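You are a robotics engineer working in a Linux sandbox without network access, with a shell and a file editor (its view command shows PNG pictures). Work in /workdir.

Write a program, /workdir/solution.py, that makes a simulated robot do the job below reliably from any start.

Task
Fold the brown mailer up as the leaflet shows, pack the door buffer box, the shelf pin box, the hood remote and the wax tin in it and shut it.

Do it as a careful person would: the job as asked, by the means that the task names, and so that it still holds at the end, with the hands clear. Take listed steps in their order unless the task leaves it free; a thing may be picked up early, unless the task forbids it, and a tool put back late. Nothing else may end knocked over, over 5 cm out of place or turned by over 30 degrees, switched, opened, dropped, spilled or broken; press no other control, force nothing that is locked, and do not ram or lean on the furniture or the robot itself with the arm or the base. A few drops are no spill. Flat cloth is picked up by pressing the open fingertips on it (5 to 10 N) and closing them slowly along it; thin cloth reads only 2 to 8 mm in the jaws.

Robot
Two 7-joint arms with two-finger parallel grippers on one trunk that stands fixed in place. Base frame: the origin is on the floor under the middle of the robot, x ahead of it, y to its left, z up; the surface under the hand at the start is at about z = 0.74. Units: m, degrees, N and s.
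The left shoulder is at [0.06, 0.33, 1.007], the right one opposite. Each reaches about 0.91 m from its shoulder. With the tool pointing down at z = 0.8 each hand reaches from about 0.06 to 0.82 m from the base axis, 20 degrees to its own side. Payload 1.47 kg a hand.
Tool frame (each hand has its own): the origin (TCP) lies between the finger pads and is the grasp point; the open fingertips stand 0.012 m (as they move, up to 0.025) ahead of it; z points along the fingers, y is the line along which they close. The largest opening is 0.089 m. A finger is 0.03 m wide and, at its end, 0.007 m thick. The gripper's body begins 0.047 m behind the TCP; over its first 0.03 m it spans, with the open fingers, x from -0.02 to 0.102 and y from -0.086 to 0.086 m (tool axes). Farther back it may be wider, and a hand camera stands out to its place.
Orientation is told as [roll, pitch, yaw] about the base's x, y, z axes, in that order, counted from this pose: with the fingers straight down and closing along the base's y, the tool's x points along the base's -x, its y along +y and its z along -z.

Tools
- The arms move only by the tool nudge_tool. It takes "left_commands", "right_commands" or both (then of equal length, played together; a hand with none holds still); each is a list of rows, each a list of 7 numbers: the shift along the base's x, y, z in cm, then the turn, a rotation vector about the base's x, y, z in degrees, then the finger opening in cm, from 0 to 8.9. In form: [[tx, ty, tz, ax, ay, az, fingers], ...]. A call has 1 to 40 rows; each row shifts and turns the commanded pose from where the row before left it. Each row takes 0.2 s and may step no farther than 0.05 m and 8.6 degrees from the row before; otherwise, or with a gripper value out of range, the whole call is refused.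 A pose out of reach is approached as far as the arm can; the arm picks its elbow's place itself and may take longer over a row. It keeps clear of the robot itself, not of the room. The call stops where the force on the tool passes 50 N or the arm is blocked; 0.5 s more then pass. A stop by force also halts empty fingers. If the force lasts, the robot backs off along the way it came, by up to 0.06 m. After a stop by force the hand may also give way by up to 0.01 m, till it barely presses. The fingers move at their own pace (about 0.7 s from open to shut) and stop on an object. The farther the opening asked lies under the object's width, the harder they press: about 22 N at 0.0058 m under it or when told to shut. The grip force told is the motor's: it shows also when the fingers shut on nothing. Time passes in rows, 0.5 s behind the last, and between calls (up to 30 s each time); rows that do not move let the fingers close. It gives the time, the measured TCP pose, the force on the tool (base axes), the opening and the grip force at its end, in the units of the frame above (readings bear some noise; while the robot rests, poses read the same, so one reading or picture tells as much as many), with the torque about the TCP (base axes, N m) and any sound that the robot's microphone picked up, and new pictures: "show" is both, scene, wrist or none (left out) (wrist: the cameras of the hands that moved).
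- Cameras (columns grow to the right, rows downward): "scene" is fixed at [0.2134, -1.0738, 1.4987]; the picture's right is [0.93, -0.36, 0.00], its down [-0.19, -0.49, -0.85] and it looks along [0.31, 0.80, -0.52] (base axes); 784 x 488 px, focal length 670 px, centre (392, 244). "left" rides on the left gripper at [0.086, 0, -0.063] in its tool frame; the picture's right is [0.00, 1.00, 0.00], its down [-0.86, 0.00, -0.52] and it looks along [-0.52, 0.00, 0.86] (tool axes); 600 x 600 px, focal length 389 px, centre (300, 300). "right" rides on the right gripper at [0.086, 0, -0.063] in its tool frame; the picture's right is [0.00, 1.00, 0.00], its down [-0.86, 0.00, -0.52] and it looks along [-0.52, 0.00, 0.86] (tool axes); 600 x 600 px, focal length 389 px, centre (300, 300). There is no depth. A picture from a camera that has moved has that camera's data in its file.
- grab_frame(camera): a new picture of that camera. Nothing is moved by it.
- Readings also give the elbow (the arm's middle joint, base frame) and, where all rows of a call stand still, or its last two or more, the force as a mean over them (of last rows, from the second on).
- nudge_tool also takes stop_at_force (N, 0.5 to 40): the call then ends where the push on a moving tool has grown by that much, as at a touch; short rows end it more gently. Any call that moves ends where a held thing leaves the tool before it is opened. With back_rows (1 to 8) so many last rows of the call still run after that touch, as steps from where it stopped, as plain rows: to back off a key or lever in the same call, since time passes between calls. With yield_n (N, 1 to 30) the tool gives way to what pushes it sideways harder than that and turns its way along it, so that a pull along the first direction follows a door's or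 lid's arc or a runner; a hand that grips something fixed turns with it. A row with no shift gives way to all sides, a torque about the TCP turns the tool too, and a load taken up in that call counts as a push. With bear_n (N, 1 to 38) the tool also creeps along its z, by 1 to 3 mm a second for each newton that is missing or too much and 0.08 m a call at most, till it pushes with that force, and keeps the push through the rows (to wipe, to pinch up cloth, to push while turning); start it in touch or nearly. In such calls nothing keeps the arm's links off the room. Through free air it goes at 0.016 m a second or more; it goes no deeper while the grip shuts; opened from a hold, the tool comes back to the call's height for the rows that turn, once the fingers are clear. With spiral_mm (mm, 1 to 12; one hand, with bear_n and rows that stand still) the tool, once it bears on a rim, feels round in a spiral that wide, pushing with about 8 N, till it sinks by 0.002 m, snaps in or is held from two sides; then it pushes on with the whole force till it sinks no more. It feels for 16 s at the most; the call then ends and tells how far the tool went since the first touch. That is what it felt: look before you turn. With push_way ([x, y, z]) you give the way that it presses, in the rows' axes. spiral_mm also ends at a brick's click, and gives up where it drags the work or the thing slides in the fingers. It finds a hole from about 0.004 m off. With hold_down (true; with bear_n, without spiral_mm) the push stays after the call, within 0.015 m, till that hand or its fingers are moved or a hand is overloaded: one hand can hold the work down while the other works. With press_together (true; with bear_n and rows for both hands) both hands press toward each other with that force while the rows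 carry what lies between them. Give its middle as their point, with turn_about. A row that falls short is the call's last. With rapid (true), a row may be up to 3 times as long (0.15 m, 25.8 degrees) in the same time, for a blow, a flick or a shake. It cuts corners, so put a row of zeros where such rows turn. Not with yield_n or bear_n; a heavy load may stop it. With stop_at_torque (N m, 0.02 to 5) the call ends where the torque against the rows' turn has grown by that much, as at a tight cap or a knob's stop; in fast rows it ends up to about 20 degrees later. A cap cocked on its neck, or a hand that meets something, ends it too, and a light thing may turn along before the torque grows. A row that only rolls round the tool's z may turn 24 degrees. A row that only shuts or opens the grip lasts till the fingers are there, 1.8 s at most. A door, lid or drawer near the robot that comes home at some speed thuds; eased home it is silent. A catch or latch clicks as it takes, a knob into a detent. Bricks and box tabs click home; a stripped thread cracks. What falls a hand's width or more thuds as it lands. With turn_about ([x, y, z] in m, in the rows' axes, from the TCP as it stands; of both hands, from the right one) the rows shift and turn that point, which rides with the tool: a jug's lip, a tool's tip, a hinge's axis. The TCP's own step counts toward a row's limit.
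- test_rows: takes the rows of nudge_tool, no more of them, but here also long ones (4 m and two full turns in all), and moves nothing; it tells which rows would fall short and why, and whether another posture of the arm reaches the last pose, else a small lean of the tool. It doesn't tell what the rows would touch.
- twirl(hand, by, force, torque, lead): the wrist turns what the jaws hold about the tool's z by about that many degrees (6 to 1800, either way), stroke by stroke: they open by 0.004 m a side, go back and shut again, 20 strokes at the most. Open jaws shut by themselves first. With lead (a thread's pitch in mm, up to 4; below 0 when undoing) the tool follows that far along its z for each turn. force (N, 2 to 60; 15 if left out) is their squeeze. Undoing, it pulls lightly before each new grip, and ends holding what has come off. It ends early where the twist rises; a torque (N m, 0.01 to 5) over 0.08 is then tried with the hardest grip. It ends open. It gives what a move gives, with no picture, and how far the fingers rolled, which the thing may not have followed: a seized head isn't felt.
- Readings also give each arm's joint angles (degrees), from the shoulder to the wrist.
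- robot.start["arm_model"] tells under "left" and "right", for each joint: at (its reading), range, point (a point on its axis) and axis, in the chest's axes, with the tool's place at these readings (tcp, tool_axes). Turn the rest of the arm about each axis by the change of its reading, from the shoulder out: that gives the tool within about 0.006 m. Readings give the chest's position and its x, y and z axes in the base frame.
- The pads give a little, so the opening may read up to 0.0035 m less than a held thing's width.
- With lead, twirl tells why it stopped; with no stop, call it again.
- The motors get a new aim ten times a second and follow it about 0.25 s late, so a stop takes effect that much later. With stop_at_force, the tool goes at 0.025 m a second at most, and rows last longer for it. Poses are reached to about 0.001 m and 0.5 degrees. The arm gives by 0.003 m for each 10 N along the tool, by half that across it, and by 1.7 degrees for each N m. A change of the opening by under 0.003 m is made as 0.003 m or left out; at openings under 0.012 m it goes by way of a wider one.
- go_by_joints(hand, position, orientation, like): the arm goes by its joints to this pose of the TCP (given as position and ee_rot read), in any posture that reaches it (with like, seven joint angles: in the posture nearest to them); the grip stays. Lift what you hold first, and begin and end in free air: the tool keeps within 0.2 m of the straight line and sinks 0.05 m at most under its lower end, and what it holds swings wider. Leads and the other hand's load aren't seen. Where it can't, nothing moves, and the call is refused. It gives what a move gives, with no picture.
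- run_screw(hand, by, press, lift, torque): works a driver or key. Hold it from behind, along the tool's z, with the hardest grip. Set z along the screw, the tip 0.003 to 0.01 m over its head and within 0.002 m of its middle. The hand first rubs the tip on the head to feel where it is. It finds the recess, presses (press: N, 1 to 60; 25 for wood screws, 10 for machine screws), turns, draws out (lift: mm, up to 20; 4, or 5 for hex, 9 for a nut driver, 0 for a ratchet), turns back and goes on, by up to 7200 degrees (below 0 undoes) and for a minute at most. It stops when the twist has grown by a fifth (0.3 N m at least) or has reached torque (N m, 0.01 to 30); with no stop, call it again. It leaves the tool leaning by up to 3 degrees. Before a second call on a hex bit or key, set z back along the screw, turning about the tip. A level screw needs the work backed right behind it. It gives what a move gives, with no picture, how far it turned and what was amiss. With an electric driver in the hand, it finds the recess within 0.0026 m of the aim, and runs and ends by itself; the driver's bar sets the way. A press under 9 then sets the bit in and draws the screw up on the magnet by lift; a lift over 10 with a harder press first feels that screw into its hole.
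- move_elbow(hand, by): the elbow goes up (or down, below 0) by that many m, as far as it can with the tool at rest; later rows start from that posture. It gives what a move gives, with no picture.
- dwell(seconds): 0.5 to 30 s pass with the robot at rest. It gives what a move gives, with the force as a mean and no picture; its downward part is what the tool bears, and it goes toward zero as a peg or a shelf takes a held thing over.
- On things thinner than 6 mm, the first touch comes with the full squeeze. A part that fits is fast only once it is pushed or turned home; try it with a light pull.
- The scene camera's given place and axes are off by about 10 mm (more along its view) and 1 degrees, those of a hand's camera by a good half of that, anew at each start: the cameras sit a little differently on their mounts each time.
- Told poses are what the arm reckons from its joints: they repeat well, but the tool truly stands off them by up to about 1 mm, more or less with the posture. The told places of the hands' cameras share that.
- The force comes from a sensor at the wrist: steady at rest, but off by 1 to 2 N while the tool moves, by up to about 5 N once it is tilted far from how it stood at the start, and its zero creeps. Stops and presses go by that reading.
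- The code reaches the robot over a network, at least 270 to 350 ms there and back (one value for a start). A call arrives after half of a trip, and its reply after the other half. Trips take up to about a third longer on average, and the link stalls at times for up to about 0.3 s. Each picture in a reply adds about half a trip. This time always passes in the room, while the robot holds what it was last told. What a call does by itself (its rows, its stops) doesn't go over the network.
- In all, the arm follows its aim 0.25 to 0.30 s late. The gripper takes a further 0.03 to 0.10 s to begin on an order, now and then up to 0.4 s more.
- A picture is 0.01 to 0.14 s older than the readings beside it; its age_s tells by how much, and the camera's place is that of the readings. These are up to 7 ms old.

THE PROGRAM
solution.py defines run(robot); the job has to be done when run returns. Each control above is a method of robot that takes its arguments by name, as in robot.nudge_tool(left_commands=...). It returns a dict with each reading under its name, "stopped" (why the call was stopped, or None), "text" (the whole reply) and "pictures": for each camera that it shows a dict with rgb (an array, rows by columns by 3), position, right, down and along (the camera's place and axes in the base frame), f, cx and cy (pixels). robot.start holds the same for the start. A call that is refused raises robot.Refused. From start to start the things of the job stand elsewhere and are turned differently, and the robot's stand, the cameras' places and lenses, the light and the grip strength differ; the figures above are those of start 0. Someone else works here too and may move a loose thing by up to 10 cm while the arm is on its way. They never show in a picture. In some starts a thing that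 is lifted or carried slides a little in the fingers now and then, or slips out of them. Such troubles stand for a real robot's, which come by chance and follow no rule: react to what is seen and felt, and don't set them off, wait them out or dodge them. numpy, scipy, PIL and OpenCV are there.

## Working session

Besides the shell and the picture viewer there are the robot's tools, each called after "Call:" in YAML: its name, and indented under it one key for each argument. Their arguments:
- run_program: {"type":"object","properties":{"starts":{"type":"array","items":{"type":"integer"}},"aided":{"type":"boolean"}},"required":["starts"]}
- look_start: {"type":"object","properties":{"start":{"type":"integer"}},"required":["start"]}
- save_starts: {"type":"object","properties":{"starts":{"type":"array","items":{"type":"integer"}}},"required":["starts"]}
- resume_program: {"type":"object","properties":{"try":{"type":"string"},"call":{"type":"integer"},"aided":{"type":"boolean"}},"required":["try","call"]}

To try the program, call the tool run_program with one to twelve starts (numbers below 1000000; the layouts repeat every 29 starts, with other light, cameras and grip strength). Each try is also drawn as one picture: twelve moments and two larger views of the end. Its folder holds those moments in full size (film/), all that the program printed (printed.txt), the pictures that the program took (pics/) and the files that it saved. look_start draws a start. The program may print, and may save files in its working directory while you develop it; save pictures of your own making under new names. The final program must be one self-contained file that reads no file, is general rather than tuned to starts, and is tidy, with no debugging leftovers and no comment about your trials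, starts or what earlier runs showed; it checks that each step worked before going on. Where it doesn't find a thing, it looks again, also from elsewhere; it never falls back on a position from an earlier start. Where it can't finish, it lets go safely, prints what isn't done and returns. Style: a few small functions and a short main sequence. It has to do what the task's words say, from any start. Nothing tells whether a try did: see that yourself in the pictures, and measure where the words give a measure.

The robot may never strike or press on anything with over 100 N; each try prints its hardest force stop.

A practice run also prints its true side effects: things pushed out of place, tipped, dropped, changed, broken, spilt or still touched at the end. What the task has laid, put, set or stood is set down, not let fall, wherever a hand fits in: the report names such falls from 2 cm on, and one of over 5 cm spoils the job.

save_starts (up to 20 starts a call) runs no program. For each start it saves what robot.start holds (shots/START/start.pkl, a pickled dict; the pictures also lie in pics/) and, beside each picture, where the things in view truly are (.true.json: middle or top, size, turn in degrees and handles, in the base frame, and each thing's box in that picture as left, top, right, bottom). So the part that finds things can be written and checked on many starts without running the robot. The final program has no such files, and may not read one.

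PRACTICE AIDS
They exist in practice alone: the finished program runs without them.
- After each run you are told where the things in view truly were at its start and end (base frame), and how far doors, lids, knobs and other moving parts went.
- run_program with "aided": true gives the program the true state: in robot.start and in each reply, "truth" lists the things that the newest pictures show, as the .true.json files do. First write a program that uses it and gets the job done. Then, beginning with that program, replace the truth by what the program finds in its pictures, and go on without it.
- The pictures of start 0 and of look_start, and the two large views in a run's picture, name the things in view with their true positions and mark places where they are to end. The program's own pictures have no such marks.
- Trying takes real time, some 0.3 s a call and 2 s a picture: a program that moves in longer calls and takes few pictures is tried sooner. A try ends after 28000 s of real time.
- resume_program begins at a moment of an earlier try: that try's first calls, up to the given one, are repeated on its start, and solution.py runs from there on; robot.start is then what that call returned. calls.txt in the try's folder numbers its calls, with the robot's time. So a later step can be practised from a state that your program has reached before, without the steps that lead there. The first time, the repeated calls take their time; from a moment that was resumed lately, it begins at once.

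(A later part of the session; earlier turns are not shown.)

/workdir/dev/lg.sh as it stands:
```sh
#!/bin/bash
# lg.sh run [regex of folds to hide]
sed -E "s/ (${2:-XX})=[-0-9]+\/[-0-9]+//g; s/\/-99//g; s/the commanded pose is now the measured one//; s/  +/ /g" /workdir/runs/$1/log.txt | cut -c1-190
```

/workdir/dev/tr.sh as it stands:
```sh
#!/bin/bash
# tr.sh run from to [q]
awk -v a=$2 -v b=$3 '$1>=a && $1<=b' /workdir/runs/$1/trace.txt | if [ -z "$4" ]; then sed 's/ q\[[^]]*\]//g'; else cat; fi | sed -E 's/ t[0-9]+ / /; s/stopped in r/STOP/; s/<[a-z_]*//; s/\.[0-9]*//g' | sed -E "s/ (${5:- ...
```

```bash
cd /workdir; dev/lg.sh 061_start95 'f|b|feR|beR|oR|toR|iR' | tail -32; dev/tr.sh 061_start95 231 285 "" 'f|b|feR|beR|oR|toR|iR'
```

```text
== 72 drag t=136
#83 F(487.0,34.6,-0.6) 0.77 err[-0. -1.4 -0. ] 
== 83 fold_front t=155
#98 F(488.3,35.1,-0.1) 0.99 err[ 0.3 -0.9 0.1]
== 98 lift_back t=197
#127 F(486.4,35.1,-1.0) 0.89 err[-0.6 -1.9 0.2] l=1
== 127 fold_back t=259
#141 F(486.0,36.0,-1.1) 0.95 err[-0. -1. -0.1] l=6
== 141 fold_ears -1 t=292
#160 F(485.8,36.7,-1.1) 0.85 err[-0.2 -0.3 -0.1] l=1
== 160 fold_ears 1 t=352
#178 F(486.0,35.7,-1.1) 0.91 err[-0. -1.3 -0.1] feL=83/80 beL=80/78
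== 178 fold_side -1 t=412
 >224 heard: click, click
 roll_in True
#230 F(486.2,35.3,-1.0) 0.97 err[0.2 0.3 0. ] l=1 feL=88/76 beL=88/75
== 230 fold_side 1 t=539
 roll_in False
#280 F(488.8,32.4,0.5) 0.95 err[-0.2 -0.6 0.5] l=2 feL=87 beL=87/76 iL=32/22
== 280 fold_side 1 t=653
 roll_in False
#311 F(497.1,37.3,5.7) 0.97 err[ 0.1 -0.7 -0.3] l=3 feL=87/62 beL=87/73 iL=31/23
#318 aside door buffer box F(577.1,-305.3,94.0) [ 443. -304.]
#334 aside wax tin F(698.7,230.5,0.0) [698. 251.]
== 343 fold_side 1 t=790
 roll_in False
#375 F(499.9,47.7,9.6) 0.94 err[-0.1 -0.3 -0.4] l=2/2 feL=87/62 beL=86/73 iL=35/24
#382 aside wax tin F(694.4,251.1,0.0) [695. 275.]
== 391 fold_side 1 t=902
 roll_in False
#423 F(502.1,52.9,12.8) 0.89 err[ 0.1 -0.1 -0.2] l=2 feL=87 beL=86/72 iL=38/28
FAILED Failed('rolling the left wall in did not work') ['guarded:1550', 'f:1649', 'do_job:1645']
231 travel |L [-15 254 107] F[-0 -0 0] w30 |R [-16 -255 104] F[0 0 -0] w30 T[-0 -0] 0 feL=76 beL=75
232 come_down |R [-0 -36 20] F[0 0 -0] w30 T[3 -0] 2
233 touch |R [-0 -35 11] F[0 0 -0] w30 T[3 -0] 2
234 touch STOP |R [0 -35 9] F[0 0 0] w30 T[3 -0] 2
235 bear |R [0 -36 9] F[5 7 24] w30 T[3 -0] 2
236 come_down |L [-0 204 29] F[-0 0 0] w60 |r [0 -36 9] F[4 6 23] w30 T[3 -0] 1
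237 touch |L [-0 204 11] F[-0 0 0] w60 |r [0 -36 9] F[3 6 23] w30 T[3 -0] 1
238 touch STOP |L [-0 205 3] F[0 -0 0] w60 |r [0 -36 9] F[3 5 23] w30 T[3 -0] 1
239 pry |L [-0 204 3] F[-0 -0 4] w60 |r [0 -36 9] F[3 5 23] w30 T[3 -0] 1
240 pry |L [0 198 3] F[-1 3 5] w60 |r [0 -36 9] F[3 5 23] w30 T[3 -1] 1
241 pry |L [1 197 3] F[-1 8 4] w61 |r [0 -37 9] F[3 3 24] w30 T[3 -1] 1
242 pry |L [1 196 3] F[-0 9 4] w62 |r [0 -37 9] F[2 2 24] w30 T[3 -2] 1
243 pry |L [1 195 8] F[-0 8 0] w61 |r [-0 -38 8] F[1 0 25] w30 T[2 -3] 1
244 pry |L [1 193 15] F[-0 9 1] w62 |r [-0 -38 8] F[1 0 25] w30 T[2 -3] 1 iL=6 toL=6
245 pry |L [1 192 23] F[0 7 1] w61 |r [-0 -38 8] F[1 0 25] w30 T[2 -3] 1 iL=9 toL=9
246 pry |L [1 189 29] F[-0 9 2] w62 |r [-0 -38 8] F[1 0 25] w30 T[2 -3] 1 iL=12 toL=12
247 pry |L [1 186 35] F[0 8 3] w61 |r [-0 -39 8] F[2 1 23] w30 T[2 -3] 1 iL=16 toL=14
248 pry |L [1 182 42] F[-0 7 3] w61 |r [-0 -39 8] F[1 0 24] w30 T[2 -3] 1 iL=23 toL=15
249 pry |L [1 177 47] F[-0 8 4] w61 |r [-0 -39 8] F[1 0 23] w30 T[2 -3] 1 iL=30 toL=15
250 pry |L [1 172 52] F[-0 6 4] w61 |r [-0 -39 8] F[1 0 24] w30 T[2 -3] 1 iL=38 toL=13
251 pry |L [1 165 57] F[-0 5 6] w61 |r [-0 -39 8] F[1 0 23] w30 T[2 -3] 1 iL=48 toL=12
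252 pry |L [0 173 64] F[-0 -0 0] w60 |r [-0 -39 8] F[1 0 24] w30 T[2 -3] 1 iL=20
253 fold_side |L [-6 242 6] F[-0 -0 0] w0 |r [-0 -39 8] F[1 0 24] w30 T[2 -3] 1 iL=20
254 fold_side |L [-7 71 102] F[-0 -0 0] w0 |r [-0 -38 8] F[1 0 23] w30 T[1 -3] 2 feL=77
255 fold_side |L [-7 195 79] F[-0 -0 0] w0 |r [-0 -38 8] F[0 -0 24] w30 T[1 -3] 2 iL=22
256 let_up |R [-0 -35 10] F[0 -0 0] w30 T[1 -3] 2 iL=22
257 let_up |R [-1 -39 98] F[0 0 -0] w30 T[2 -3] 2 iL=22
258 come_down |R [-0 -95 81] F[0 0 0] w0 T[2 -3] 2 iL=22
259 touch |R [-0 -95 72] F[0 0 0] w0 T[2 -3] 2 iL=22
260 touch STOP |R [-0 -95 66] F[0 0 0] w0 T[2 -3] 2 iL=22
261 bear |R [0 -94 65] F[1 1 9] w0 T[2 -2] 2 iL=22
262 roll_in |L [-7 90 65] F[-0 0 0] w0 |r [0 -94 65] F[1 1 9] w0 T[2 -2] 2 feL=77 beL=76 oL=5
263 roll_in |L [-12 89 54] F[-0 0 0] w0 |r [0 -94 65] F[1 1 9] w0 T[2 -2] 2 feL=77 beL=76 oL=5
264 roll_in |L [-7 91 65] F[-0 0 0] w0 |r [0 -94 65] F[1 1 9] w0 T[2 -2] 2 feL=77 beL=76 oL=5
265 roll_in |L [-7 84 14] F[-0 0 -0] w34 |r [-0 -94 65] F[0 0 10] w0 T[4 -3] 0 feL=81 beL=76 oL=5
266 roll_in |L [-7 93 14] F[0 -5 0] w3 |r [-0 -93 65] F[0 2 10] w0 T[4 -2] 0 feL=90 beL=76 oL=5
267 grip |L [-7 93 14] F[0 -5 0] w3 |r [-0 -93 65] F[0 2 10] w0 T[4 -2] 0 feL=90 beL=76 oL=5
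268 grip |L [-7 93 14] F[-0 -0 0] w24 |r [-0 -94 65] F[0 1 10] w0 T[4 -2] 0 feL=80 beL=76 oL=5
269 roll_in |L [-8 96 83] F[-0 -0 0] w24 |r [-0 -93 65] F[0 1 10] w0 T[4 -2] 0 feL=80 beL=76 oL=5
270 roll_in |L [-8 96 82] F[-0 -0 -0] w0 |r [-0 -94 65] F[0 1 10] w0 T[4 -2] 0 feL=80 beL=76 oL=5
271 roll_in |L [-8 95 67] F[-0 -0 -0] w0 |r [-0 -94 65] F[0 1 10] w0 T[4 -2] 0 feL=80 beL=76 oL=5
272 roll_in |L [-7 98 57] F[7 -0 28] w0 |r [-0 -93 65] F[0 2 9] w0 T[3 -2] 0 feL=78 beL=76 oL=5
273 roll_in |L [-8 96 109] F[-0 -0 0] w0 |r [-0 -94 65] F[0 1 10] w0 T[2 -2] 1 feL=76 beL=76
274 let_up |R [-0 -94 66] F[-0 0 2] w0 T[2 -2] 1 feL=76 beL=76
275 let_up |R [-0 -93 115] F[0 0 -0] w0 T[2 -2] 1 feL=76 beL=76
276 travel |L [7 255 230] F[0 -0 -0] w89 |R [18 -255 236] F[0 0 -0] w88 T[2 -2] 1 iL=22 beL=76 feL=76
277 travel |L [7 255 236] F[0 -0 0] w89 |R [18 -255 236] F[0 0 -0] w88 T[2 -2] 1 iL=22 beL=76
278 jump |L [7 254 237] F[0 -0 0] w89 T[2 -2] 1 iL=22 beL=76
281 travel |L [-15 254 105] F[0 0 0] w30 |R [-15 -255 104] F[0 0 0] w30 T[0 0] 0 iL=22 oL=5 feL=76 beL=76
282 come_down |R [0 -35 20] F[0 0 -0] w30 T[6 18] 4 iL=22
283 touch |R [1 -35 14] F[0 0 5] w30 T[6 16] 4 iL=22
284 touch STOP |R [1 -35 14] F[0 0 0] w30 T[6 16] 4 iL=22
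285 bear |R [-0 -36 13] F[3 4 23] w31 T[7 15] 3 iL=22
```

```bash
cd /workdir; grep -n "fold_side" runs/061_start95/log.txt runs/056_start62/log.txt runs/056_start260/log.txt; dev/tr.sh 061_start95 188 212 "" 'f|b|feL|beL'
```

```text
runs/061_start95/log.txt:20:== 178 fold_side -1 t=412
runs/061_start95/log.txt:24:== 230 fold_side 1 t=539
runs/061_start95/log.txt:27:== 280 fold_side 1 t=653
runs/061_start95/log.txt:32:== 343 fold_side 1 t=790
runs/061_start95/log.txt:36:== 391 fold_side 1 t=902
runs/056_start62/log.txt:24:== 185 fold_side -1 t=450
runs/056_start62/log.txt:28:== 232 fold_side 1 t=588
runs/056_start260/log.txt:21:== 193 fold_side -1 t=426
runs/056_start260/log.txt:25:== 240 fold_side 1 t=555
runs/056_start260/log.txt:28:== 262 fold_side 1 t=606
188 pry |l [-1 33 7] F[0 -3 22] w32 |R [1 -198 3] F[0 -2 3] w60 T[1 1] -0 beR=77 feR=80
189 pry |l [-1 33 7] F[0 -3 23] w32 |R [1 -197 3] F[0 -7 4] w61 T[1 1] -0 beR=77 feR=80
190 pry |l [-1 34 7] F[-0 -1 23] w31 |R [1 -195 3] F[0 -9 5] w62 T[0 2] -0 beR=77 feR=80
191 pry |l [-1 35 7] F[-1 -0 24] w31 |R [0 -194 8] F[1 -8 0] w62 T[-0 3] -0 iR=2 toR=2 beR=77 feR=80
192 pry |l [-1 35 7] F[-2 0 25] w31 |R [0 -193 15] F[1 -8 0] w62 T[-0 3] -0 iR=6 toR=5 beR=77 feR=80
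193 pry |l [-1 35 7] F[-1 -0 24] w31 |R [0 -191 21] F[0 -9 1] w62 T[-0 3] -0 iR=9 toR=8 beR=77 feR=80
194 pry |l [-1 35 7] F[-1 -0 24] w31 |R [0 -189 28] F[1 -9 2] w62 T[-0 3] -0 iR=12 toR=11 beR=77 feR=80
195 pry |l [-1 35 7] F[-1 -0 24] w31 |R [0 -186 35] F[0 -7 2] w61 T[-0 3] -0 iR=15 toR=15 beR=77 feR=80
196 pry |l [-1 35 7] F[-1 -0 24] w31 |R [1 -181 41] F[0 -8 4] w62 T[-0 3] -0 iR=22 toR=15 beR=77 feR=80
197 pry |l [-1 35 7] F[-1 -0 24] w31 |R [0 -177 47] F[-0 -7 4] w62 T[-0 3] -0 iR=29 toR=15 beR=77 feR=80
198 pry |l [-1 35 7] F[-1 -0 23] w31 |R [0 -172 52] F[0 -6 5] w61 T[-0 3] -0 iR=38 toR=12 beR=77 feR=80
199 pry |l [-1 35 7] F[-1 -0 24] w31 |R [0 -165 56] F[-0 -5 5] w61 T[-0 3] -0 iR=47 toR=12 beR=77 feR=80
200 pry |l [-1 35 7] F[-1 0 24] w31 |R [-1 -174 65] F[0 0 -0] w60 T[-0 3] -0 iR=19 feR=80 beR=77
201 fold_side |l [-1 35 7] F[-1 -0 24] w31 |R [-8 -242 6] F[0 0 0] w0 T[-0 3] -0 iR=19 feR=80
202 fold_side |l [-1 36 7] F[-1 0 24] w31 |R [-9 -71 103] F[0 -0 1] w0 T[-0 3] -0 iR=42 toR=10 oR=85 feR=87 beR=87
203 fold_side |l [-1 36 7] F[-2 0 24] w31 |R [-8 -195 79] F[0 -0 -0] w0 T[-0 3] -0 iR=23 oR=40 feR=80
204 let_up STOP |L [-1 36 8] F[-0 -0 2] w30 T[-0 3] -0 iR=23 oR=40 feR=80
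205 let_up |L [-1 35 95] F[-0 0 -0] w30 T[-0 3] 0 iR=23 oR=40 feR=80 beR=77 l=3
206 draw_ears_together |L [0 100 85] F[-0 -0 0] w89 T[-0 3] -0 iR=23 oR=40 feR=80 beR=77
207 touch |L [0 99 71] F[-0 -0 -0] w89 T[-0 3] -0 iR=23 oR=40 feR=80
208 touch STOP |L [1 99 67] F[-0 -0 0] w89 T[-0 3] -0 iR=23 oR=40 feR=80
209 draw_ears_together |L [-0 97 52] F[-0 0 5] w19 T[-0 3] -0 iR=23 oR=39
210 draw_ears_together |L [-0 99 86] F[-0 -0 -0] w88 T[-0 3] -0 iR=23 oR=39 feR=80 beR=77
211 touch |L [-0 99 71] F[-0 -0 0] w88 T[-0 3] -0 iR=23 oR=39 feR=80 beR=77
212 touch STOP |L [-0 99 65] F[-0 0 1] w89 T[-0 3] -0 iR=23 oR=39 feR=80
```

```bash
cd /workdir; dev/tr.sh 056_start62 233 256 q 'f|b|feR|beR|oR|toR|iR' | cut -c1-200; echo; dev/tr.sh 061_start95 252 255 q 'f|b|feR|beR|oR|toR|iR'; dev/tr.sh 061_start95 200 203 q 'f|b'; grep -n "^25[2-5] " runs/061_start95/calls.txt | cut -c1-600
```

```text
233 travel |L [-14 255 105] F[0 0 -0] w30 q[15 -2 -11 136 0 46 -176] |R [-17 -256 104] F[-0 0 0] w30 q[9 0 7 134 1 46 106] T[0 0] 0 feL=81 beL=76
234 come_down |R [-2 -36 20] F[-0 0 0] w30 q[16 25 19 123 34 23 92] T[2 1] 1
235 touch |R [-1 -36 12] F[-0 -0 2] w30 q[16 26 19 123 34 22 91] T[2 1] 1
236 touch STOP |R [-1 -36 12] F[0 0 0] w30 q[16 26 19 123 34 22 91] T[2 1] 1
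237 bear |R [-1 -36 11] F[5 5 23] w30 q[17 27 18 123 33 22 93] T[2 1] 1
238 come_down |L [0 205 29] F[-0 0 -0] w60 q[114 -44 -105 132 -52 48 -136] |r [-1 -37 10] F[4 4 23] w30 T[2 1] 1
239 touch |L [0 205 10] F[0 -0 -0] w60 q[116 -45 -109 132 -55 46 -135] |r [-1 -37 10] F[4 4 23] w30 T[2 1] 1
240 touch STOP |L [-0 205 3] F[0 0 -0] w60 q[117 -45 -110 132 -56 45 -134] |r [-1 -37 10] F[4 4 23] w30 T[2 1] 1
241 pry |L [0 205 3] F[-1 0 3] w60 q[117 -45 -110 132 -56 45 -134] |r [-1 -37 10] F[4 4 23] w30 T[2 1] 1
242 pry |L [0 199 3] F[-0 5 2] w61 q[118 -45 -111 131 -56 45 -133] |r [-1 -37 10] F[3 4 23] w30 T[2 0] 1
243 pry |L [1 198 3] F[-1 8 3] w62 q[119 -45 -111 131 -56 45 -133] |r [-1 -37 10] F[3 3 23] w30 T[2 0] 1
244 pry |L [1 197 3] F[-0 9 3] w62 q[119 -45 -111 131 -57 45 -132] |r [-1 -38 10] F[3 2 23] w30 T[2 -0] 1
245 pry |L [1 195 17] F[1 9 0] w62 q[118 -44 -108 131 -55 47 -133] |r [-1 -39 10] F[2 0 24] w30 T[2 -0] 1 iL=7 toL=6
246 pry |L [1 190 32] F[0 7 1] w61 q[116 -44 -105 131 -53 48 -134] |r [-1 -39 10] F[2 1 23] w30 T[2 -0] 1 iL=14 toL=14
247 pry |L [1 180 45] F[-0 8 4] w62 q[116 -43 -103 131 -51 50 -133] |r [-1 -39 10] F[2 0 24] w30 T[2 -0] 1 iL=28 toL=15
248 pry |L [2 166 57] F[-0 6 6] w62 q[117 -42 -101 130 -50 51 -132] |r [-1 -38 10] F[2 0 24] w30 T[2 -0] 1 iL=51 toL=10
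249 pry |L [0 174 65] F[0 -0 -1] w60 q[114 -43 -99 131 -49 52 -134] |r [-1 -38 10] F[2 0 24] w30 T[2 -0] 1 iL=22
250 fold_side |L [-7 241 6] F[0 -0 -0] w0 q[114 -42 -108 133 -58 48 -134] |r [-1 -38 10] F[2 1 24] w30 T[2 -0] 1 iL=22
251 fold_side |L [-7 70 103] F[0 0 0] w0 q[134 -36 -99 122 -43 60 -123] |r [-2 -39 10] F[1 0 24] w31 T[2 -1] 0 iL=43 toL=9
252 fold_side |L [-8 195 79] F[0 -0 -0] w0 q[110 -38 -94 131 -48 56 -134] |r [-2 -39 10] F[1 -0 25] w30 T[2 -1] 1 iL=25 oL=40
253 let_up |R [-2 -35 11] F[0 0 0] w30 q[16 26 18 123 34 22 91] T[2 -1] 0 iL=25 oL=39
254 let_up |R [-2 -38 99] F[0 0 -0] w30 q[18 14 15 123 29 34 99] T[2 -1] 0 iL=25 oL=39
255 come_down |R [0 -95 80] F[-0 0 -0] w0 q[27 17 7 117 -2 46 125] T[2 -1] 0 iL=25 oL=39
256 touch |R [-0 -95 71] F[-0 0 -0] w0 q[27 18 7 117 -3 45 125] T[2 -1] 0 iL=25 oL=39

252 pry |L [0 173 64] F[-0 -0 0] w60 q[115 -43 -98 131 -49 52 -133] |r [-0 -39 8] F[1 0 24] w30 T[2 -3] 1 iL=20
253 fold_side |L [-6 242 6] F[-0 -0 0] w0 q[114 -42 -108 134 -58 48 -134] |r [-0 -39 8] F[1 0 24] w30 T[2 -3] 1 iL=20
254 fold_side |L [-7 71 102] F[-0 -0 0] w0 q[135 -37 -100 122 -43 60 -122] |r [-0 -38 8] F[1 0 23] w30 T[1 -3] 2 feL=77
255 fold_side |L [-7 195 79] F[-0 -0 0] w0 q[111 -38 -94 131 -48 56 -133] |r [-0 -38 8] F[0 -0 24] w30 T[1 -3] 2 iL=22
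200 pry |l [-1 35 7] F[-1 0 24] w31 |R [-1 -174 65] F[0 0 -0] w60 q[20 10 2 131 8 37 -163] T[-0 3] -0 feL=80 iR=19 beL=78 feR=80 beR=77
201 fold_side |l [-1 35 7] F[-1 -0 24] w31 |R [-8 -242 6] F[0 0 0] w0 q[17 14 -1 137 0 29 -163] T[-0 3] -0 iR=19 feL=80 beL=78 feR=80
202 fold_side |l [-1 36 7] F[-1 0 24] w31 |R [-9 -71 103] F[0 -0 1] w0 q[28 14 8 116 -2 50 -142] T[-0 3] -0 iR=42 toR=10 feL=80 beL=78 oR=85 feR=87 beR=87
203 fold_side |l [-1 36 7] F[-2 0 24] w31 |R [-8 -195 79] F[0 -0 -0] w0 q[19 6 4 132 0 42 -156] T[-0 3] -0 iR=23 feL=80 beL=78 oR=40 feR=80
252:252 585.5 s nudge_tool
253:253 587.1 s nudge_tool
254:254 594.0 s nudge_tool
255:255 595.9 s nudge_tool
```

```bash
cd /workdir; dev/lg.sh 061_start162 'f|b|feR|beR|oR|toR|iR' | tail -22; n=$(grep "fold_side 1" runs/061_start162/log.txt | head -1 | cut -d' ' -f2); dev/tr.sh 061_start162 $n $((n+22)) "" 'f|b|feR|beR|oR|toR|iR|feL|beL'
```

```text
== 310 fold_side 1 t=723
 >321 stopped in row 4 (right hand): the held thing left the tool; 
 >322 stopped in row 4 (right hand): the held thing left the tool; 
 >323 stopped in row 5 (right hand): the held thing left the tool; 
 >324 stopped in row 4 (right hand): the held thing left the tool; 
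 >325 stopped in row 5 (right hand): the held thing left the tool; 
 >326 stopped in row 4 (right hand): the held thing left the tool; 
 >327 stopped in row 3 (right hand): the held thing left the tool; 
 pry failed 328
#333 F(497.5,-34.4,10.0) 0.97 err[0.5 0.6 0. ] l=4/4 feL=86/75 beL=85/75
#340 aside wax tin F(676.7,171.9,0.0) [677. 194.]
== 349 fold_side 1 t=799
 >360 stopped in row 2 (right hand): the held thing left the tool; 
 >361 stopped in row 5 (right hand): the held thing left the tool; 
 >362 stopped in row 5 (right hand): the held thing left the tool; 
 >363 stopped in row 4 (right hand): the held thing left the tool; 
 >364 stopped in row 4 (right hand): the held thing left the tool; 
 >365 stopped in row 4 (right hand): the held thing left the tool; 
 >366 stopped in row 3 (right hand): the held thing left the tool; 
 pry failed 367
#373 F(499.7,-22.9,13.8) 0.94 err[ 0.7 0.1 -0.2] l=4/4 feL=85 beL=84/75
FAILED Failed('rolling the left wall in did not work') ['guarded:1550', 'f:1649', 'do_job:1645']
255 travel |L [-14 254 106] F[-0 0 0] w30 |R [-15 -254 105] F[0 -0 -0] w30 T[-0 0] 0
256 come_down |R [0 -35 21] F[0 -0 -0] w30 T[2 11] 3 l=3
257 touch |R [0 -35 12] F[0 0 0] w30 T[2 11] 3 l=3
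258 touch STOP |R [0 -35 12] F[0 -0 0] w30 T[2 11] 3 l=3
259 bear |R [-1 -36 10] F[2 5 24] w32 T[2 11] 3 l=3
260 come_down |L [-0 205 29] F[0 -0 0] w60 |r [-1 -36 10] F[1 4 24] w32 T[2 11] 3
261 touch |L [-0 205 10] F[-0 0 0] w60 |r [-1 -36 10] F[1 4 24] w32 T[2 11] 3
262 touch STOP |L [-0 205 6] F[0 0 1] w60 |r [-2 -36 10] F[1 4 24] w32 T[2 11] 3
263 pry STOP |L [-0 206 6] F[0 0 1] w60 |r [-2 -37 10] F[0 4 24] w32 T[2 10] 3
264 pry STOP |L [0 205 6] F[0 1 1] w60 |r [-2 -37 10] F[0 3 24] w32 T[2 10] 3
265 pry STOP |L [0 205 6] F[0 2 1] w61 |r [-2 -37 10] F[1 3 24] w32 T[2 10] 3
266 pry STOP |L [0 205 6] F[0 2 0] w60 |r [-2 -37 10] F[0 3 24] w32 T[2 10] 3
267 pry STOP |L [1 204 5] F[0 2 0] w61 |r [-2 -37 9] F[0 3 25] w32 T[2 10] 3
268 pry |L [2 180 5] F[-0 7 13] w63 |r [-2 -37 9] F[0 2 24] w32 T[2 9] 3
269 pry STOP |L [2 175 6] F[-0 -0 2] w60 |r [-2 -37 9] F[1 2 23] w32 T[2 9] 3
270 pry STOP |L [2 174 6] F[-0 -0 2] w60 |r [-2 -37 9] F[1 2 23] w32 T[2 9] 3
271 pry |L [0 208 6] F[0 0 1] w60 |r [-2 -37 9] F[1 2 23] w32 T[2 9] 3
272 let_up STOP |R [-1 -38 10] F[-1 -0 2] w30 T[2 9] 3
273 let_up |R [-1 -37 59] F[0 -0 0] w30 T[2 9] 3
274 travel |L [14 254 236] F[0 0 0] w89 |R [12 -254 238] F[0 -0 0] w89 T[2 9] 3
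```

```bash
cd /workdir; dev/lg.sh 061_start126 'f|b|feR|beR|oR|toR|iR|feL|beL|oL|toL|iL' | tail -52
```

```text
 not seen hood remote [0.563, -0.466, 0.748]
#16 F(608.8,-167.3,-5.9) 0.00 err[-0.2 -0.3 -0.1] 
edge F(488.4,0.0,0.3)
== 16 drag t=47
#23 aside door buffer box F(773.0,-428.0,162.0) [ 701. -424.]
#47 F(609.1,-168.0,-5.9) 0.86 err[ 0.1 -0. -0. ] 
#54 aside shelf pin box F(689.0,172.0,58.0) [689. 176.]
#70 aside wax tin F(597.0,162.0,0.0) [626. 242.]
#90 F(541.2,-97.3,0.3) 0.75 err[-0.8 -0.3 -0. ] 
== 90 fold_front t=200
#105 F(543.2,-97.5,0.8) 0.85 err[ 0.2 -0.5 -0.1]
== 105 lift_back t=244
#133 F(541.9,-98.1,-0.4) 0.81 err[-0.1 -0.1 0.2] l=4
== 133 fold_back t=308
#147 F(540.5,-98.7,-0.8) 0.81 err[-0.5 -0.7 0.2] l=7
== 147 fold_ears -1 t=342
#165 F(541.2,-98.6,-1.0) 0.83 err[-0.8 -0.6 0. ] l=5
== 165 fold_ears 1 t=407
#183 F(540.9,-98.6,-0.9) 0.85 err[-0.1 -0.6 0.1] l=4
== 183 fold_side -1 t=468
 >229 heard: click, click
 roll_in True
#235 F(542.7,-101.6,-0.5) 0.89 err[-0.3 -0.6 -0.5] l=3
== 235 fold_side 1 t=609
 >276 heard: click, click
 roll_in True
#284 F(548.8,-102.0,0.2) 0.83 err[ 0.8 0. -0. ] l=3
== 284 carry_in hood remote t=724
#306 F(549.3,-102.6,0.9) 0.84 err[ 0.3 -0.6 -0.3] l=2
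 in box hood remote 3 [-5. 61.1] (array([-4.4, 60.6, 11. ]), -89.0, 0)
== 306 carry_in door buffer box t=779
#329 F(549.9,-102.9,0.9) 0.83 err[ 0.9 -0.9 -0.3] l=3
 in box door buffer box 3 [ -2.8 -54. ] (array([ -3.7, -54. , 11. ]), 1.0, 0)
== 329 carry_in shelf pin box t=837
#350 F(546.3,-107.6,0.7) 0.90 err[ 0.3 -0.6 -0.1] l=3
 in box shelf pin box 3 [-12.9 9.2] (array([-13.2, 7.8, 12. ]), 91.0, 0)
== 350 put_right shelf pin box t=890
 >360 stopped in row 3 (right hand): the force on the tool passed its limit at 50 N (the readings are from after the stop); the commanded pose is now the me
#367 F(560.7,-105.0,-9.9) 0.90 err[ 0.7 -1. 0. ] l=2
 in box shelf pin box 3 [-11.6 8.1] (array([-11.3, 8.2, 12. ]), 80.0, 0)
== 367 carry_in wax tin t=946
 lowered 17.1
#385 F(561.2,-104.9,-9.6) 0.88 err[ 1.2 -0.9 0.4] l=4
 not seen wax tin [0.541, -0.096, 0.77]
 not seen wax tin [0.541, -0.096, 0.77]
 not seen wax tin [0.541, -0.096, 0.77]
 not seen wax tin [0.541, -0.096, 0.77]
 not seen wax tin [0.541, -0.096, 0.77]
 not seen wax tin [0.541, -0.096, 0.77]
 not seen wax tin [0.541, -0.096, 0.77]
 not seen wax tin [0.541, -0.096, 0.77]
FAILED Failed('the wax tin was not found') ['guarded:1550', 'f:1649', 'do_job:1645', 'pack:1369', 'carry_in:1353', 'find_packed:1321', 'search:795']
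```

```bash
cd /workdir; dev/tr.sh 061_start126 329 385 "" 'f|b|feR|beR|oR|toR|iR|feL|beL|oL|toL|iL|l'; ls runs/061_start126 runs/061_start126/film | head -30; sed -n 120,227p src/e_things.py
```

```text
330 travel |L [145 278 154] F[0 -0 -0] w89 T[-0 0] 0
332 travel |L [145 278 84] F[0 0 -0] w89 T[-0 0] 0
334 travel |L [145 278 36] F[0 0 0] w64 T[-0 0] 0
335 pick |L [144 278 7] F[0 0 0] w64 T[-0 0] 0
336 grip |L [145 278 5] F[1 0 2] w40 T[-0 0] 0
337 set_in |L [145 278 35] F[0 0 -0] w40 T[-0 0] 0
338 travel |L [-8 280 36] F[0 0 -0] w40 T[-0 0] 0
339 set_in |L [-9 4 83] F[0 0 -0] w40 T[4 -4] 0
340 lower STOP |L [-8 4 11] F[1 0 0] w40 T[3 -4] 0
341 grip |L [-9 4 12] F[1 0 1] w44 T[2 -4] 0
342 carry_in |L [-9 5 41] F[0 0 -0] w45 T[4 -4] 0
343 push_home |L [-47 4 36] F[0 0 0] w0 T[-0 -4] 0
344 push_home STOP |L [-46 4 16] F[0 0 1] w0 T[-0 -4] 0
345 find_packed |L [-62 4 166] F[0 0 -0] w0 T[-3 -4] 0
346 travel |L [-37 5 149] F[0 0 0] w89 T[-3 -4] 0
348 travel |L [16 255 237] F[0 0 -0] w89 |R [9 -254 238] F[-0 -0 -0] w89 T[-3 -4] 0
351 travel |R [-14 -254 136] F[-0 -0 -0] w0 T[-0 0] 0
352 slide |R [-13 9 95] F[-0 -0 -0] w0 T[-0 0] 0
353 slide |R [-12 9 33] F[-0 -0 -0] w0 T[-0 0] 0
354 touch |R [-12 9 32] F[-0 -0 -0] w0 T[-0 0] 0
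355 touch STOP |R [-12 8 20] F[-0 -0 1] w0 T[-0 0] 0
356 slide |R [-10 4 21] F[-1 0 4] w0 T[-0 -0] 0
357 let_up |R [-9 4 21] F[-0 -0 -0] w0 T[0 -0] 0
358 let_up |R [-10 4 130] F[-0 -0 -0] w0 T[0 -0] 0
359 travel |R [-13 1 120] F[-0 -0 -0] w0 T[20 3] -9
360 push_home STOP |R [-37 4 54] F[-0 -0 1] w0 T[14 3] -10
361 push_home STOP |R [-35 4 54] F[0 -1 0] w0 T[14 3] -10
362 find_packed |R [-52 4 165] F[-0 -0 -1] w0 T[13 3] -10
363 travel |R [-39 -4 149] F[-0 -0 -0] w88 T[13 3] -10
365 travel |L [16 255 237] F[0 -0 -0] w89 |R [9 -253 237] F[-0 0 -0] w88 T[13 3] -10
368 travel |L [5 352 154] F[0 0 -0] w89 T[-0 0] -0
370 travel |L [5 352 83] F[0 0 -0] w89 T[-0 0] -0
372 travel |L [5 353 38] F[0 0 -0] w72 T[-0 0] -0
373 pick |L [5 353 9] F[0 0 0] w72 T[-0 0] -0
374 grip |L [5 353 5] F[0 0 -0] w48 T[-0 0] -0
375 set_in |L [5 353 36] F[0 0 -0] w48 T[-0 0] -0
376 travel |L [-9 282 37] F[0 0 -0] w48 T[-0 0] -0
377 set_in |L [-20 6 84] F[0 0 -0] w48 T[-0 0] -0
378 lower STOP |L [-20 5 26] F[0 0 0] w48 T[-0 0] -0
379 grip |L [-20 5 26] F[0 0 -0] w53 T[-0 0] -0
380 find_packed |L [-35 5 167] F[0 0 -0] w53 T[-0 0] -0
381 travel |L [-37 6 150] F[0 0 -0] w89 T[-0 0] -0
383 travel |L [-32 249 239] F[0 0 -0] w89 |R [56 -252 236] F[-0 -0 -0] w88 T[-0 0] -0
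runs/061_start126:
calls.txt
film
film.png
log.txt
pics
printed.txt
scene.pkl
solution.py
trace.txt
truths.pkl

runs/061_start126/film:
00_0s.png
01_71s.png
02_96s.png
03_137s.png
04_172s.png
05_244s.png
06_312s.png
07_438s.png
08_559s.png
09_779s.png
10_913s.png
11_1046s.png

def free_spot(scene, h, thing, zone):
    """The nearest place on the hand's side where the thing is out of the way and easy to take."""
    others = sum(DESK.footprint(other) for other in scene.things.values() if other.name != thing.name)
    room = np.min([room_for(thing, zone) - 8, room_for(thing, ~scene.table), room_for(thing, others) - 12,
                   FAR - 10 - reach_of(h, DESK.points), h * scene.goal.local(DESK.points)[..., 1]], 0)
    cost = np.linalg.norm(DESK.points - thing.frame.origin, axis=2) - 30 * np.minimum(room, 22)
    if room.max() <= 0:
        raise Failed(f'there is no room for the {thing.name}')
    return DESK.points[np.unravel_index(cost.argmin(), cost.shape)]


def put_aside(bot, scene, h, thing, zone):
    """Carry the thing that the hand has closed on to a free spot."""
    name, spot = thing.name, free_spot(scene, h, thing, zone)
    goal = bot.aim[h].shifted(spot - thing.frame.origin)
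    if bot.move(h, bot.aim[h].shifted(24 * UP), goal.shifted(24 * UP), goal.shifted(8 * UP), step=25) and holds(bot, h):
        lower(bot, h, goal)
    bot.grip(h, min(goal.width + 27, OPEN))
    bot.shift(h, 40 * UP)
    scene.things[name] = Thing(name, Frame(*(spot + bot.aim[h].at - goal.at)[:2], thing.frame.yaw))
    found = hover_over(bot, scene, h, name)
    leave(bot, scene, h)
    if not found:
        scene.search(name)


def in_the_way(scene, zone):
    """The names of the things that lie in the zone or too far off."""
    return [name for name, thing in scene.things.items() if not thing.floor and (
        distance_from(zone)[DESK.footprint(thing) > 0].min() < 10
        or reach_of(side_of(scene, thing), thing.frame.origin) > FAR)]


def clear_away(bot, scene, goal):
    zone = work_zone(scene.frame, goal)
    until(lambda: not in_the_way(scene, zone),
          lambda: put_aside(bot, scene, *pick(bot, scene, in_the_way(scene, zone)[0]), zone), 'making room', 10)


# ---------------------------------------------------------------- bringing the blank to the table's edge

CREEP = 1.2  # fingertips that drag the card go this much farther than it does


def work_place(scene):
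    """Where the blank is folded: square to the table, its front wall over the edge and its lid in reach."""
    edge = scene.edge
    u = np.clip(510 - edge.x, 52, 95)
    right_end = edge.local(DESK.points[scene.table])[:, 1].min()
    v = np.clip(edge.local(scene.frame.origin)[1], max(right_end + LANE + 65, -60), 50)
    return Frame(*edge.world((u, min(v, ramp(edge.x + u, [490, 510, 540], [50, 0, -100])), 0))[:2], edge.yaw)


def stroke(frame, goal, share=1.0):
    """Where the blank is after this share of one stroke toward the goal."""
    yaw = frame.yaw + share * np.clip(wrap(goal.yaw - frame.yaw), -50, 50)
    middle = (1 - share) * frame.world(MIDDLE) + share * goal.world(MIDDLE)
    return Frame(*(middle - rot(UP, yaw) @ MIDDLE)[:2], yaw)


def work_zone(frame, goal):
    """The cells of DESK that the blank sweeps on its way, and those that the hands need round it."""
    u, v, _ = np.moveaxis(goal.local(DESK.points), 2, 0)
    zone = (abs(u) < 35) & (abs(v) < 320) | (abs(u - 255) < 60) & (abs(v + 130) < 40)
    zone |= np.hypot(u - 59, np.maximum(abs(v) - 141, 0)) < 85
    for _ in range(4):
        for share in np.linspace(0, 1, 20):
            zone |= DESK.footprint(Mailer(stroke(frame, goal, share))) > 0
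        frame = stroke(frame, goal)
    return zone


def in_place(scene):
    u, v, _ = scene.goal.local(scene.frame.origin)
    return -8 < u < 6 and abs(v) < 10 and abs(wrap(scene.frame.yaw - scene.goal.yaw)) < 2.5


def drag_points(scene):
    """For each hand the middle of a small flap that stays on the table, in reach and well to its side."""
    frames = [stroke(scene.frame, scene.goal, share) for share in (0, CREEP / 2, CREEP)]
    spots = [vec(u, s * v, 0) for u, v in ((-90, 120), (0, 130), (0, 198), (90, 120), (185, 112)) for s in BOTH]

    def margin(pair):
        left, right = (np.array([frame.world(spot) for frame in frames]) for spot in pair)
        return min(*(left - right)[:, 1] / 2 - 80, *scene.edge.local(np.r_[left, right])[:, 0],
                   *730 - reach_of(LEFT, left), *730 - reach_of(RIGHT, right))

    return dict(zip(BOTH, max(permutations(spots, 2), key=margin)))


def drag(bot, scene):
    """Slide the blank under two fingertips by one stroke."""
    clear_away(bot, scene, scene.goal)
    points = drag_points(scene)

    def pose(h, share, z=0):
        point = stroke(scene.frame, scene.goal, share).world(points[h])
        return BASE.pose(BASE.local(point) + (z + 7) * UP, attitude(h * 90, 15, h * 100))

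    bot.travel({h: [pose(h, 0).at_height(bot.aim[h].at[2] - TABLE), pose(h, 0, 20)] for h in BOTH})
    heights = {h: bot.touch(h, pose(h, 0)) for h in BOTH}
    count = int(max(np.linalg.norm(pose(h, CREEP).at - pose(h, 0).at) for h in BOTH) / 7) + 2
    shares = [0, 0, 0, 0, *np.linspace(0, CREEP, min(count, 35))]
    bot.move_both({h: [pose(h, k, heights[h]) for k in shares] for h in BOTH}, bear_n=9)
    bot.let_up(BOTH, 60)
    scene.mailer = Mailer(stroke(scene.frame, scene.goal))
    scene.check()
```

```bash
cd /workdir; sed -n 1,118p src/e_things.py; cat dev/off.py; ls runs/061_start126/pics | tail -32 | head -14
```

```text
# ---------------------------------------------------------------- handling the things

LANE = 280  # this far beside the mailer's middle a hand can turn without meeting the standing lid


def reach_of(h, point):
    return np.linalg.norm((point - shoulder(h))[..., :2], axis=-1)


def side_of(scene, thing):
    return LEFT if thing.frame.y > scene.frame.world(MIDDLE)[1] else RIGHT


def grasp_of(h, thing, height=4):
    """The pose that takes the thing: across its width, or leaning back from it where it lies far off."""
    at = thing.frame.origin
    away, lean = azimuth_of(at - shoulder(h)), ramp(reach_of(h, at), [FAR, 700, 820, 860], [0, 10, 26, 34])
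    if thing.round:
        camera, width = away if lean else h * 90, thing.width
    elif lean:
        quarters = round((away - thing.frame.yaw) / 90)
        camera, width = thing.frame.yaw + 90 * quarters, (thing.width, thing.length)[quarters % 2]
        lean /= np.sqrt(cos(camera - away))
    else:
        camera, width = -h * (-135 + (-h * thing.frame.yaw + 135) % 180), thing.width
    return BASE.pose(vec(*at[:2], thing.floor + height + 13 * sin(lean)), attitude(camera, lean, camera + 180), width)


def lane(scene, h, pose, height):
    """The pose moved out beside the mailer, where the hand passes the standing lid."""
    u, v, _ = scene.frame.local(pose.at)
    if scene.folds['back'] > 45:
        v = h * max(h * v, LANE)
    return pose._replace(at=scene.frame.world((u, v, height)))


def crowded(scene, thing):
    """Whether the thing lies too near the box or its lid for the hand to take it."""
    u, v, _ = scene.frame.local(thing.frame.origin)
    return scene.folds['back'] > 45 and (np.hypot(u - 59, max(abs(v) - 141, 0)) < 108 or abs(u) < 90 and abs(v) < 185)


def hover_over(bot, scene, h, name):
    """Go over the thing and look at it, till it is seen where it was expected. Tells whether it was."""
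    for height in (140, 70, 70, 70):
        before = scene.things[name]
        if crowded(scene, before):
            break
        hover = grasp_of(h, before).opened(OPEN).shifted(height * UP)
        bot.travel({h: [lane(scene, h, hover, 170), hover] if height > 70 else [hover]})
        thing = search_thing(name, [bot.view(h)], around(before.frame, 180, 3))
        if thing is None:
            break
        scene.things[name] = thing
        if height == 70 and np.linalg.norm(thing.frame.origin - before.frame.origin) < 15:
            return True
    return False


def leave(bot, scene, h):
    """Take the empty hand up from a thing on the table and back beside the mailer."""
    risen = bot.aim[h].at_height(170)
    bot.travel({h: [risen, lane(scene, h, risen, 170)]})


def slide(bot, h, thing, by, axes):
    """Slide the thing under a fingertip that bears lightly on its top."""
    top = BASE.pose(BASE.local(thing.frame.origin) + (thing.floor + KINDS[thing.name].height + 4) * UP, axes)
    bot.move(h, top.at_height(bot.aim[h].at[2] - TABLE), top.shifted(70 * UP))
    if bot.move(h, top.shifted(8 * UP), stop_at_force=3):
        bot.touch(h, top)
        bot.move(h, *4 * [bot.aim[h]], bot.aim[h].shifted(by), step=6, bear_n=4, push_way=[0, 0, -1])
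    bot.let_up([h], 110)


def pull_out(bot, scene, h, thing):
    """Draw a thing away from the box, the hand leaning clear of the wall and the wing."""
    frame = scene.frame
    u, v, _ = frame.local(thing.frame.origin)
    park(bot, frame, {h: h * 90}, 190, 0)
    slide(bot, h, thing, frame.axes @ (0, h * (LANE - 15) - v, 0),
          frame.axes @ attitude(h * 90, 25, h * (105 if u < 59 else 70)))


def pick(bot, scene, name, height=4):
    """Close a hand on the thing. Gives that hand and the thing as it lay."""
    for _ in range(6):
        h = side_of(scene, scene.things[name])
        if crowded(scene, scene.things[name]):
            pull_out(bot, scene, h, scene.things[name])
        elif hover_over(bot, scene, h, name):
            grasp = grasp_of(h, scene.things[name], height)
            wide = grasp.opened(min(grasp.width + 24, OPEN))
            bot.travel({h: [wide.shifted(28 * UP)]})
            if bot.move(h, wide, step=5, stop_at_force=8) and abs(bot.grip(h, grasp.width - 7) - grasp.width + 1) < 3.5:
                return h, scene.things[name]
            bot.grip(h, wide.width)
        leave(bot, scene, h)
        scene.search(name)
    raise Failed(f'the {name} could not be taken')


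def holds(bot, h):
    return bot.pose(h).width > bot.aim[h].width + 2


def lower(bot, h, pose):
    """Lower what the hand holds till it stands. Tells how high above the pose that was."""
    bot.move(h, pose.shifted(-5 * UP), step=4, stop_at_force=3)
    return bot.pose(h).at[2] - pose.at[2]


def room_for(thing, blocked):
    """For each cell of DESK, how far the thing would lie from the blocked cells if it were there."""
    stamp = around(BASE, 48, DESK.step).footprint(Thing(thing.name, Frame(0, 0, thing.frame.yaw)))
    return distance_from(cv2.dilate(np.uint8(blocked), stamp))
import sys,json,pickle,glob
from PIL import Image
exec(''.join(open(f).read() for f in sorted(glob.glob('/workdir/src/*.py'))))
np.set_printoptions(precision=2,suppress=True,linewidth=200)
Frame.__repr__ = lambda s: f'F({s.x:.1f},{s.y:.1f},{s.yaw:.1f})'
def load(run,n,h,cal=None):
    d=pickle.load(open(f'/workdir/runs/{cal or run}/scene.pkl','rb')); c=Camera(); c.error,c.gain=d['cams'][h]
    p=f'/workdir/runs/{run}/pics/{n:03d}_{NAME[h]}'; j=json.load(open(p+'.json')); j['rgb']=np.array(Image.open(p+'.png').convert('RGB'))
    if 'focal' in j: j['f']=j['focal']
    return View(j,c)
420_left.json
420_left.png
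432_left.json
432_left.png
434_left.json
434_left.png
435_right.json
435_right.png
438_left.json
438_left.png
439_right.json
439_right.png
442_left.json
442_left.png
```

```bash
cd /workdir; sed -n 195,317p src/b_see.py
```

```text
    for size in (32, 16, 8, 4):
        better = True
        while better:
            better = False
            for x, y, yaw in np.vstack([np.eye(3), -np.eye(3)]) * (size, size, size / 3):
                moved = Mailer(Frame(mailer.frame.x + x, mailer.frame.y + y, mailer.frame.yaw + yaw), mailer.folds)
                if (gained := overlap(views, moved)) > score + 50:
                    mailer, score, better = moved, gained, True
    return mailer


def choose_folds(views, mailer, choices):
    """The mailer with that choice of crease angles which covers most card; in doubt the first."""
    mailers = [Mailer(mailer.frame, {**mailer.folds, **choice}) for choice in choices]
    scores = [overlap(views, each) + 250 * (each is mailers[0]) for each in mailers]
    return mailers[np.argmax(scores)]


def fit_mailer(views, mailer, loose=(), **options):
    """The mailer moved, and its loose creases turned, to match the pictures; and how well it does."""
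    def make(x):
        return Mailer(Frame(*x[:3]), {**mailer.folds, **dict(zip(loose, x[3:]))})

    f = mailer.frame
    x, seen = fit(views, make, [f.x, f.y, f.yaw] + [mailer.folds[name] for name in loose],
                  [30, 30, 10] + [10] * len(loose), **options)
    return make(x), seen


def bare_table(views):
    """The cells of DESK that show the grey table top."""
    votes = 0
    for view in views:
        seen = view.from_above(view.clear, DESK, 0) > 0
        colours = view.from_above(view.colours, DESK, 0)
        grey, light = seen & (np.ptp(colours, axis=2) < 0.15), colours.mean(2)
        votes = votes + 2 * (grey & (light > np.percentile(light[grey], 85) - 0.95)) - 1 * seen
    bare = cv2.morphologyEx(np.uint8(votes > 0), cv2.MORPH_OPEN, np.ones((3, 3)))
    _, labels, sizes, _ = cv2.connectedComponentsWithStats(bare)
    return (labels > 0) & (sizes[labels, cv2.CC_STAT_AREA] > 1000)


def near_edge(bare):
    """A frame on the table's near edge, straight ahead of the robot and facing inward."""
    rows = np.flatnonzero(bare.any(1))
    x, y = DESK.points[rows, bare[rows].argmax(1), :2].T
    lines = [(x[i] - slope * y[i], slope) for i in range(0, len(x), 4) for slope in np.arange(-0.3, 0.3, 0.005)]
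    start, slope = max(lines, key=lambda line: np.sum(abs(x - line[0] - line[1] * y) < 5))
    on = abs(x - start - slope * y) < 7
    slope, start = np.polyfit(y[on], x[on], 1)
    return Frame(start - DESK.step / 2, 0, -azimuth_of((1, slope)))


def mosaic(views, chart, z):
    """The log colours of what lies at this height, mostly from the nearest views."""
    total, weights = 0, 1e-9
    for view in views:
        weight = view.weight(chart, z)[..., None]
        total, weights = total + weight * view.from_above(view.colours, chart, z), weights + weight
    return np.float32(total / weights)


def painted(name, yaw, step, ground, slant):
    """The thing seen from above on a ground of that colour, its sides reaching as far as `slant`;
    and how far each cell lies outside of it."""
    def distance(patch, shift=0):
        x, y, length, width, radius, _ = patch
        out = abs(Frame(0, 0, yaw).local(points - shift)[..., :2] - (x, y)) - (length / 2, width / 2) + radius
        return np.linalg.norm(np.maximum(out, 0), axis=2) + np.minimum(out.max(2), 0) - radius

    points, patches = around(BASE, 60, step).points, KINDS[name].patches
    outside = np.min([distance(patches[0], k * slant) for k in np.linspace(0, 1, 5)], 0)
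    picture = np.zeros(points.shape) + ground
    for cells, colour in [(outside + 0.5, vec(*patches[0][5]) - 0.45)] + [(distance(each), each[5]) for each in patches]:
        picture += np.clip(0.5 - cells / max(step, 2), 0, 1)[..., None] * (colour - picture)
    return np.float32(picture @ HUES), outside


def edges_of(image):
    """The image's gradients, all of much the same strength, so that shadows count for little."""
    slopes = np.dstack(np.gradient(cv2.GaussianBlur(image, (0, 0), 1), axis=(0, 1)))
    return slopes / (np.linalg.norm(slopes, axis=2, keepdims=True) + 0.03)


def correlation(image, picture, mask):
    """For each cell of the image, how well what lies round it correlates with the masked picture."""
    mask = np.float32(mask / mask.sum())
    picture = picture - np.tensordot(mask, picture)
    shared = sum(cv2.filter2D(image[..., c], -1, mask * picture[..., c]) for c in range(image.shape[2]))
    varied = cv2.filter2D(np.sum(image ** 2, 2), -1, mask) - np.sum(cv2.filter2D(image, -1, mask) ** 2, 2)
    return shared / np.sqrt((abs(varied) + 0.005) * np.tensordot(mask, picture ** 2).sum())


def matches(name, views, chart, yaws, floor, slant=0 * UP):
    """Yield the frames where the painted thing is most like the pictures, and how much."""
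    image, scores = mosaic(views, chart, floor + KINDS[name].height) @ HUES, []
    edges = edges_of(image)
    for yaw in yaws:
        picture, outside = painted(name, yaw, chart.step, SHADED_CARD if floor else SHADED_TABLE, slant)
        score = correlation(image, picture, outside < 6)
        if slant.any():
            score = 0.4 * score + 0.6 * correlation(edges, edges_of(picture), outside < 3)
        scores.append(score)
    scores, turns = np.max(scores, 0), np.argmax(scores, 0)
    for _ in range(4):
        cell = np.unravel_index(scores.argmax(), scores.shape)
        yield Frame(*chart.points[cell][:2], yaws[turns[cell]]), scores[cell]
        scores[np.linalg.norm(chart.points - chart.points[cell], axis=2) < 40] = -1


def search_thing(name, views, chart, floor=0, least=0.55):
    """The thing, searched for coarsely on the chart and then finely, or None if it is not seen."""
    height, no_turn, found = KINDS[name].height, name == 'wax tin', []
    for rough, _ in matches(name, views, chart, [0] if no_turn else np.arange(0, 360, 12), floor):
        yaws = [0] if no_turn else rough.yaw + np.add.outer((0, 180), np.arange(-12, 13, 2)).ravel()
        for view in sorted(views, key=lambda view: -view.weight(around(rough, 36, 12), floor + height).min())[:2]:
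            sight = view.place - rough.origin
            found.append(next(matches(name, [view], around(rough, 64, 1), yaws, floor,
                                      sight * (1, 1, 0) * height / sight[2])))
        if max(score for _, score in found) > 0.62:
            break
    frame, score = max(found, key=lambda each: each[1])
    return Thing(name, frame, floor) if score > least else None
```

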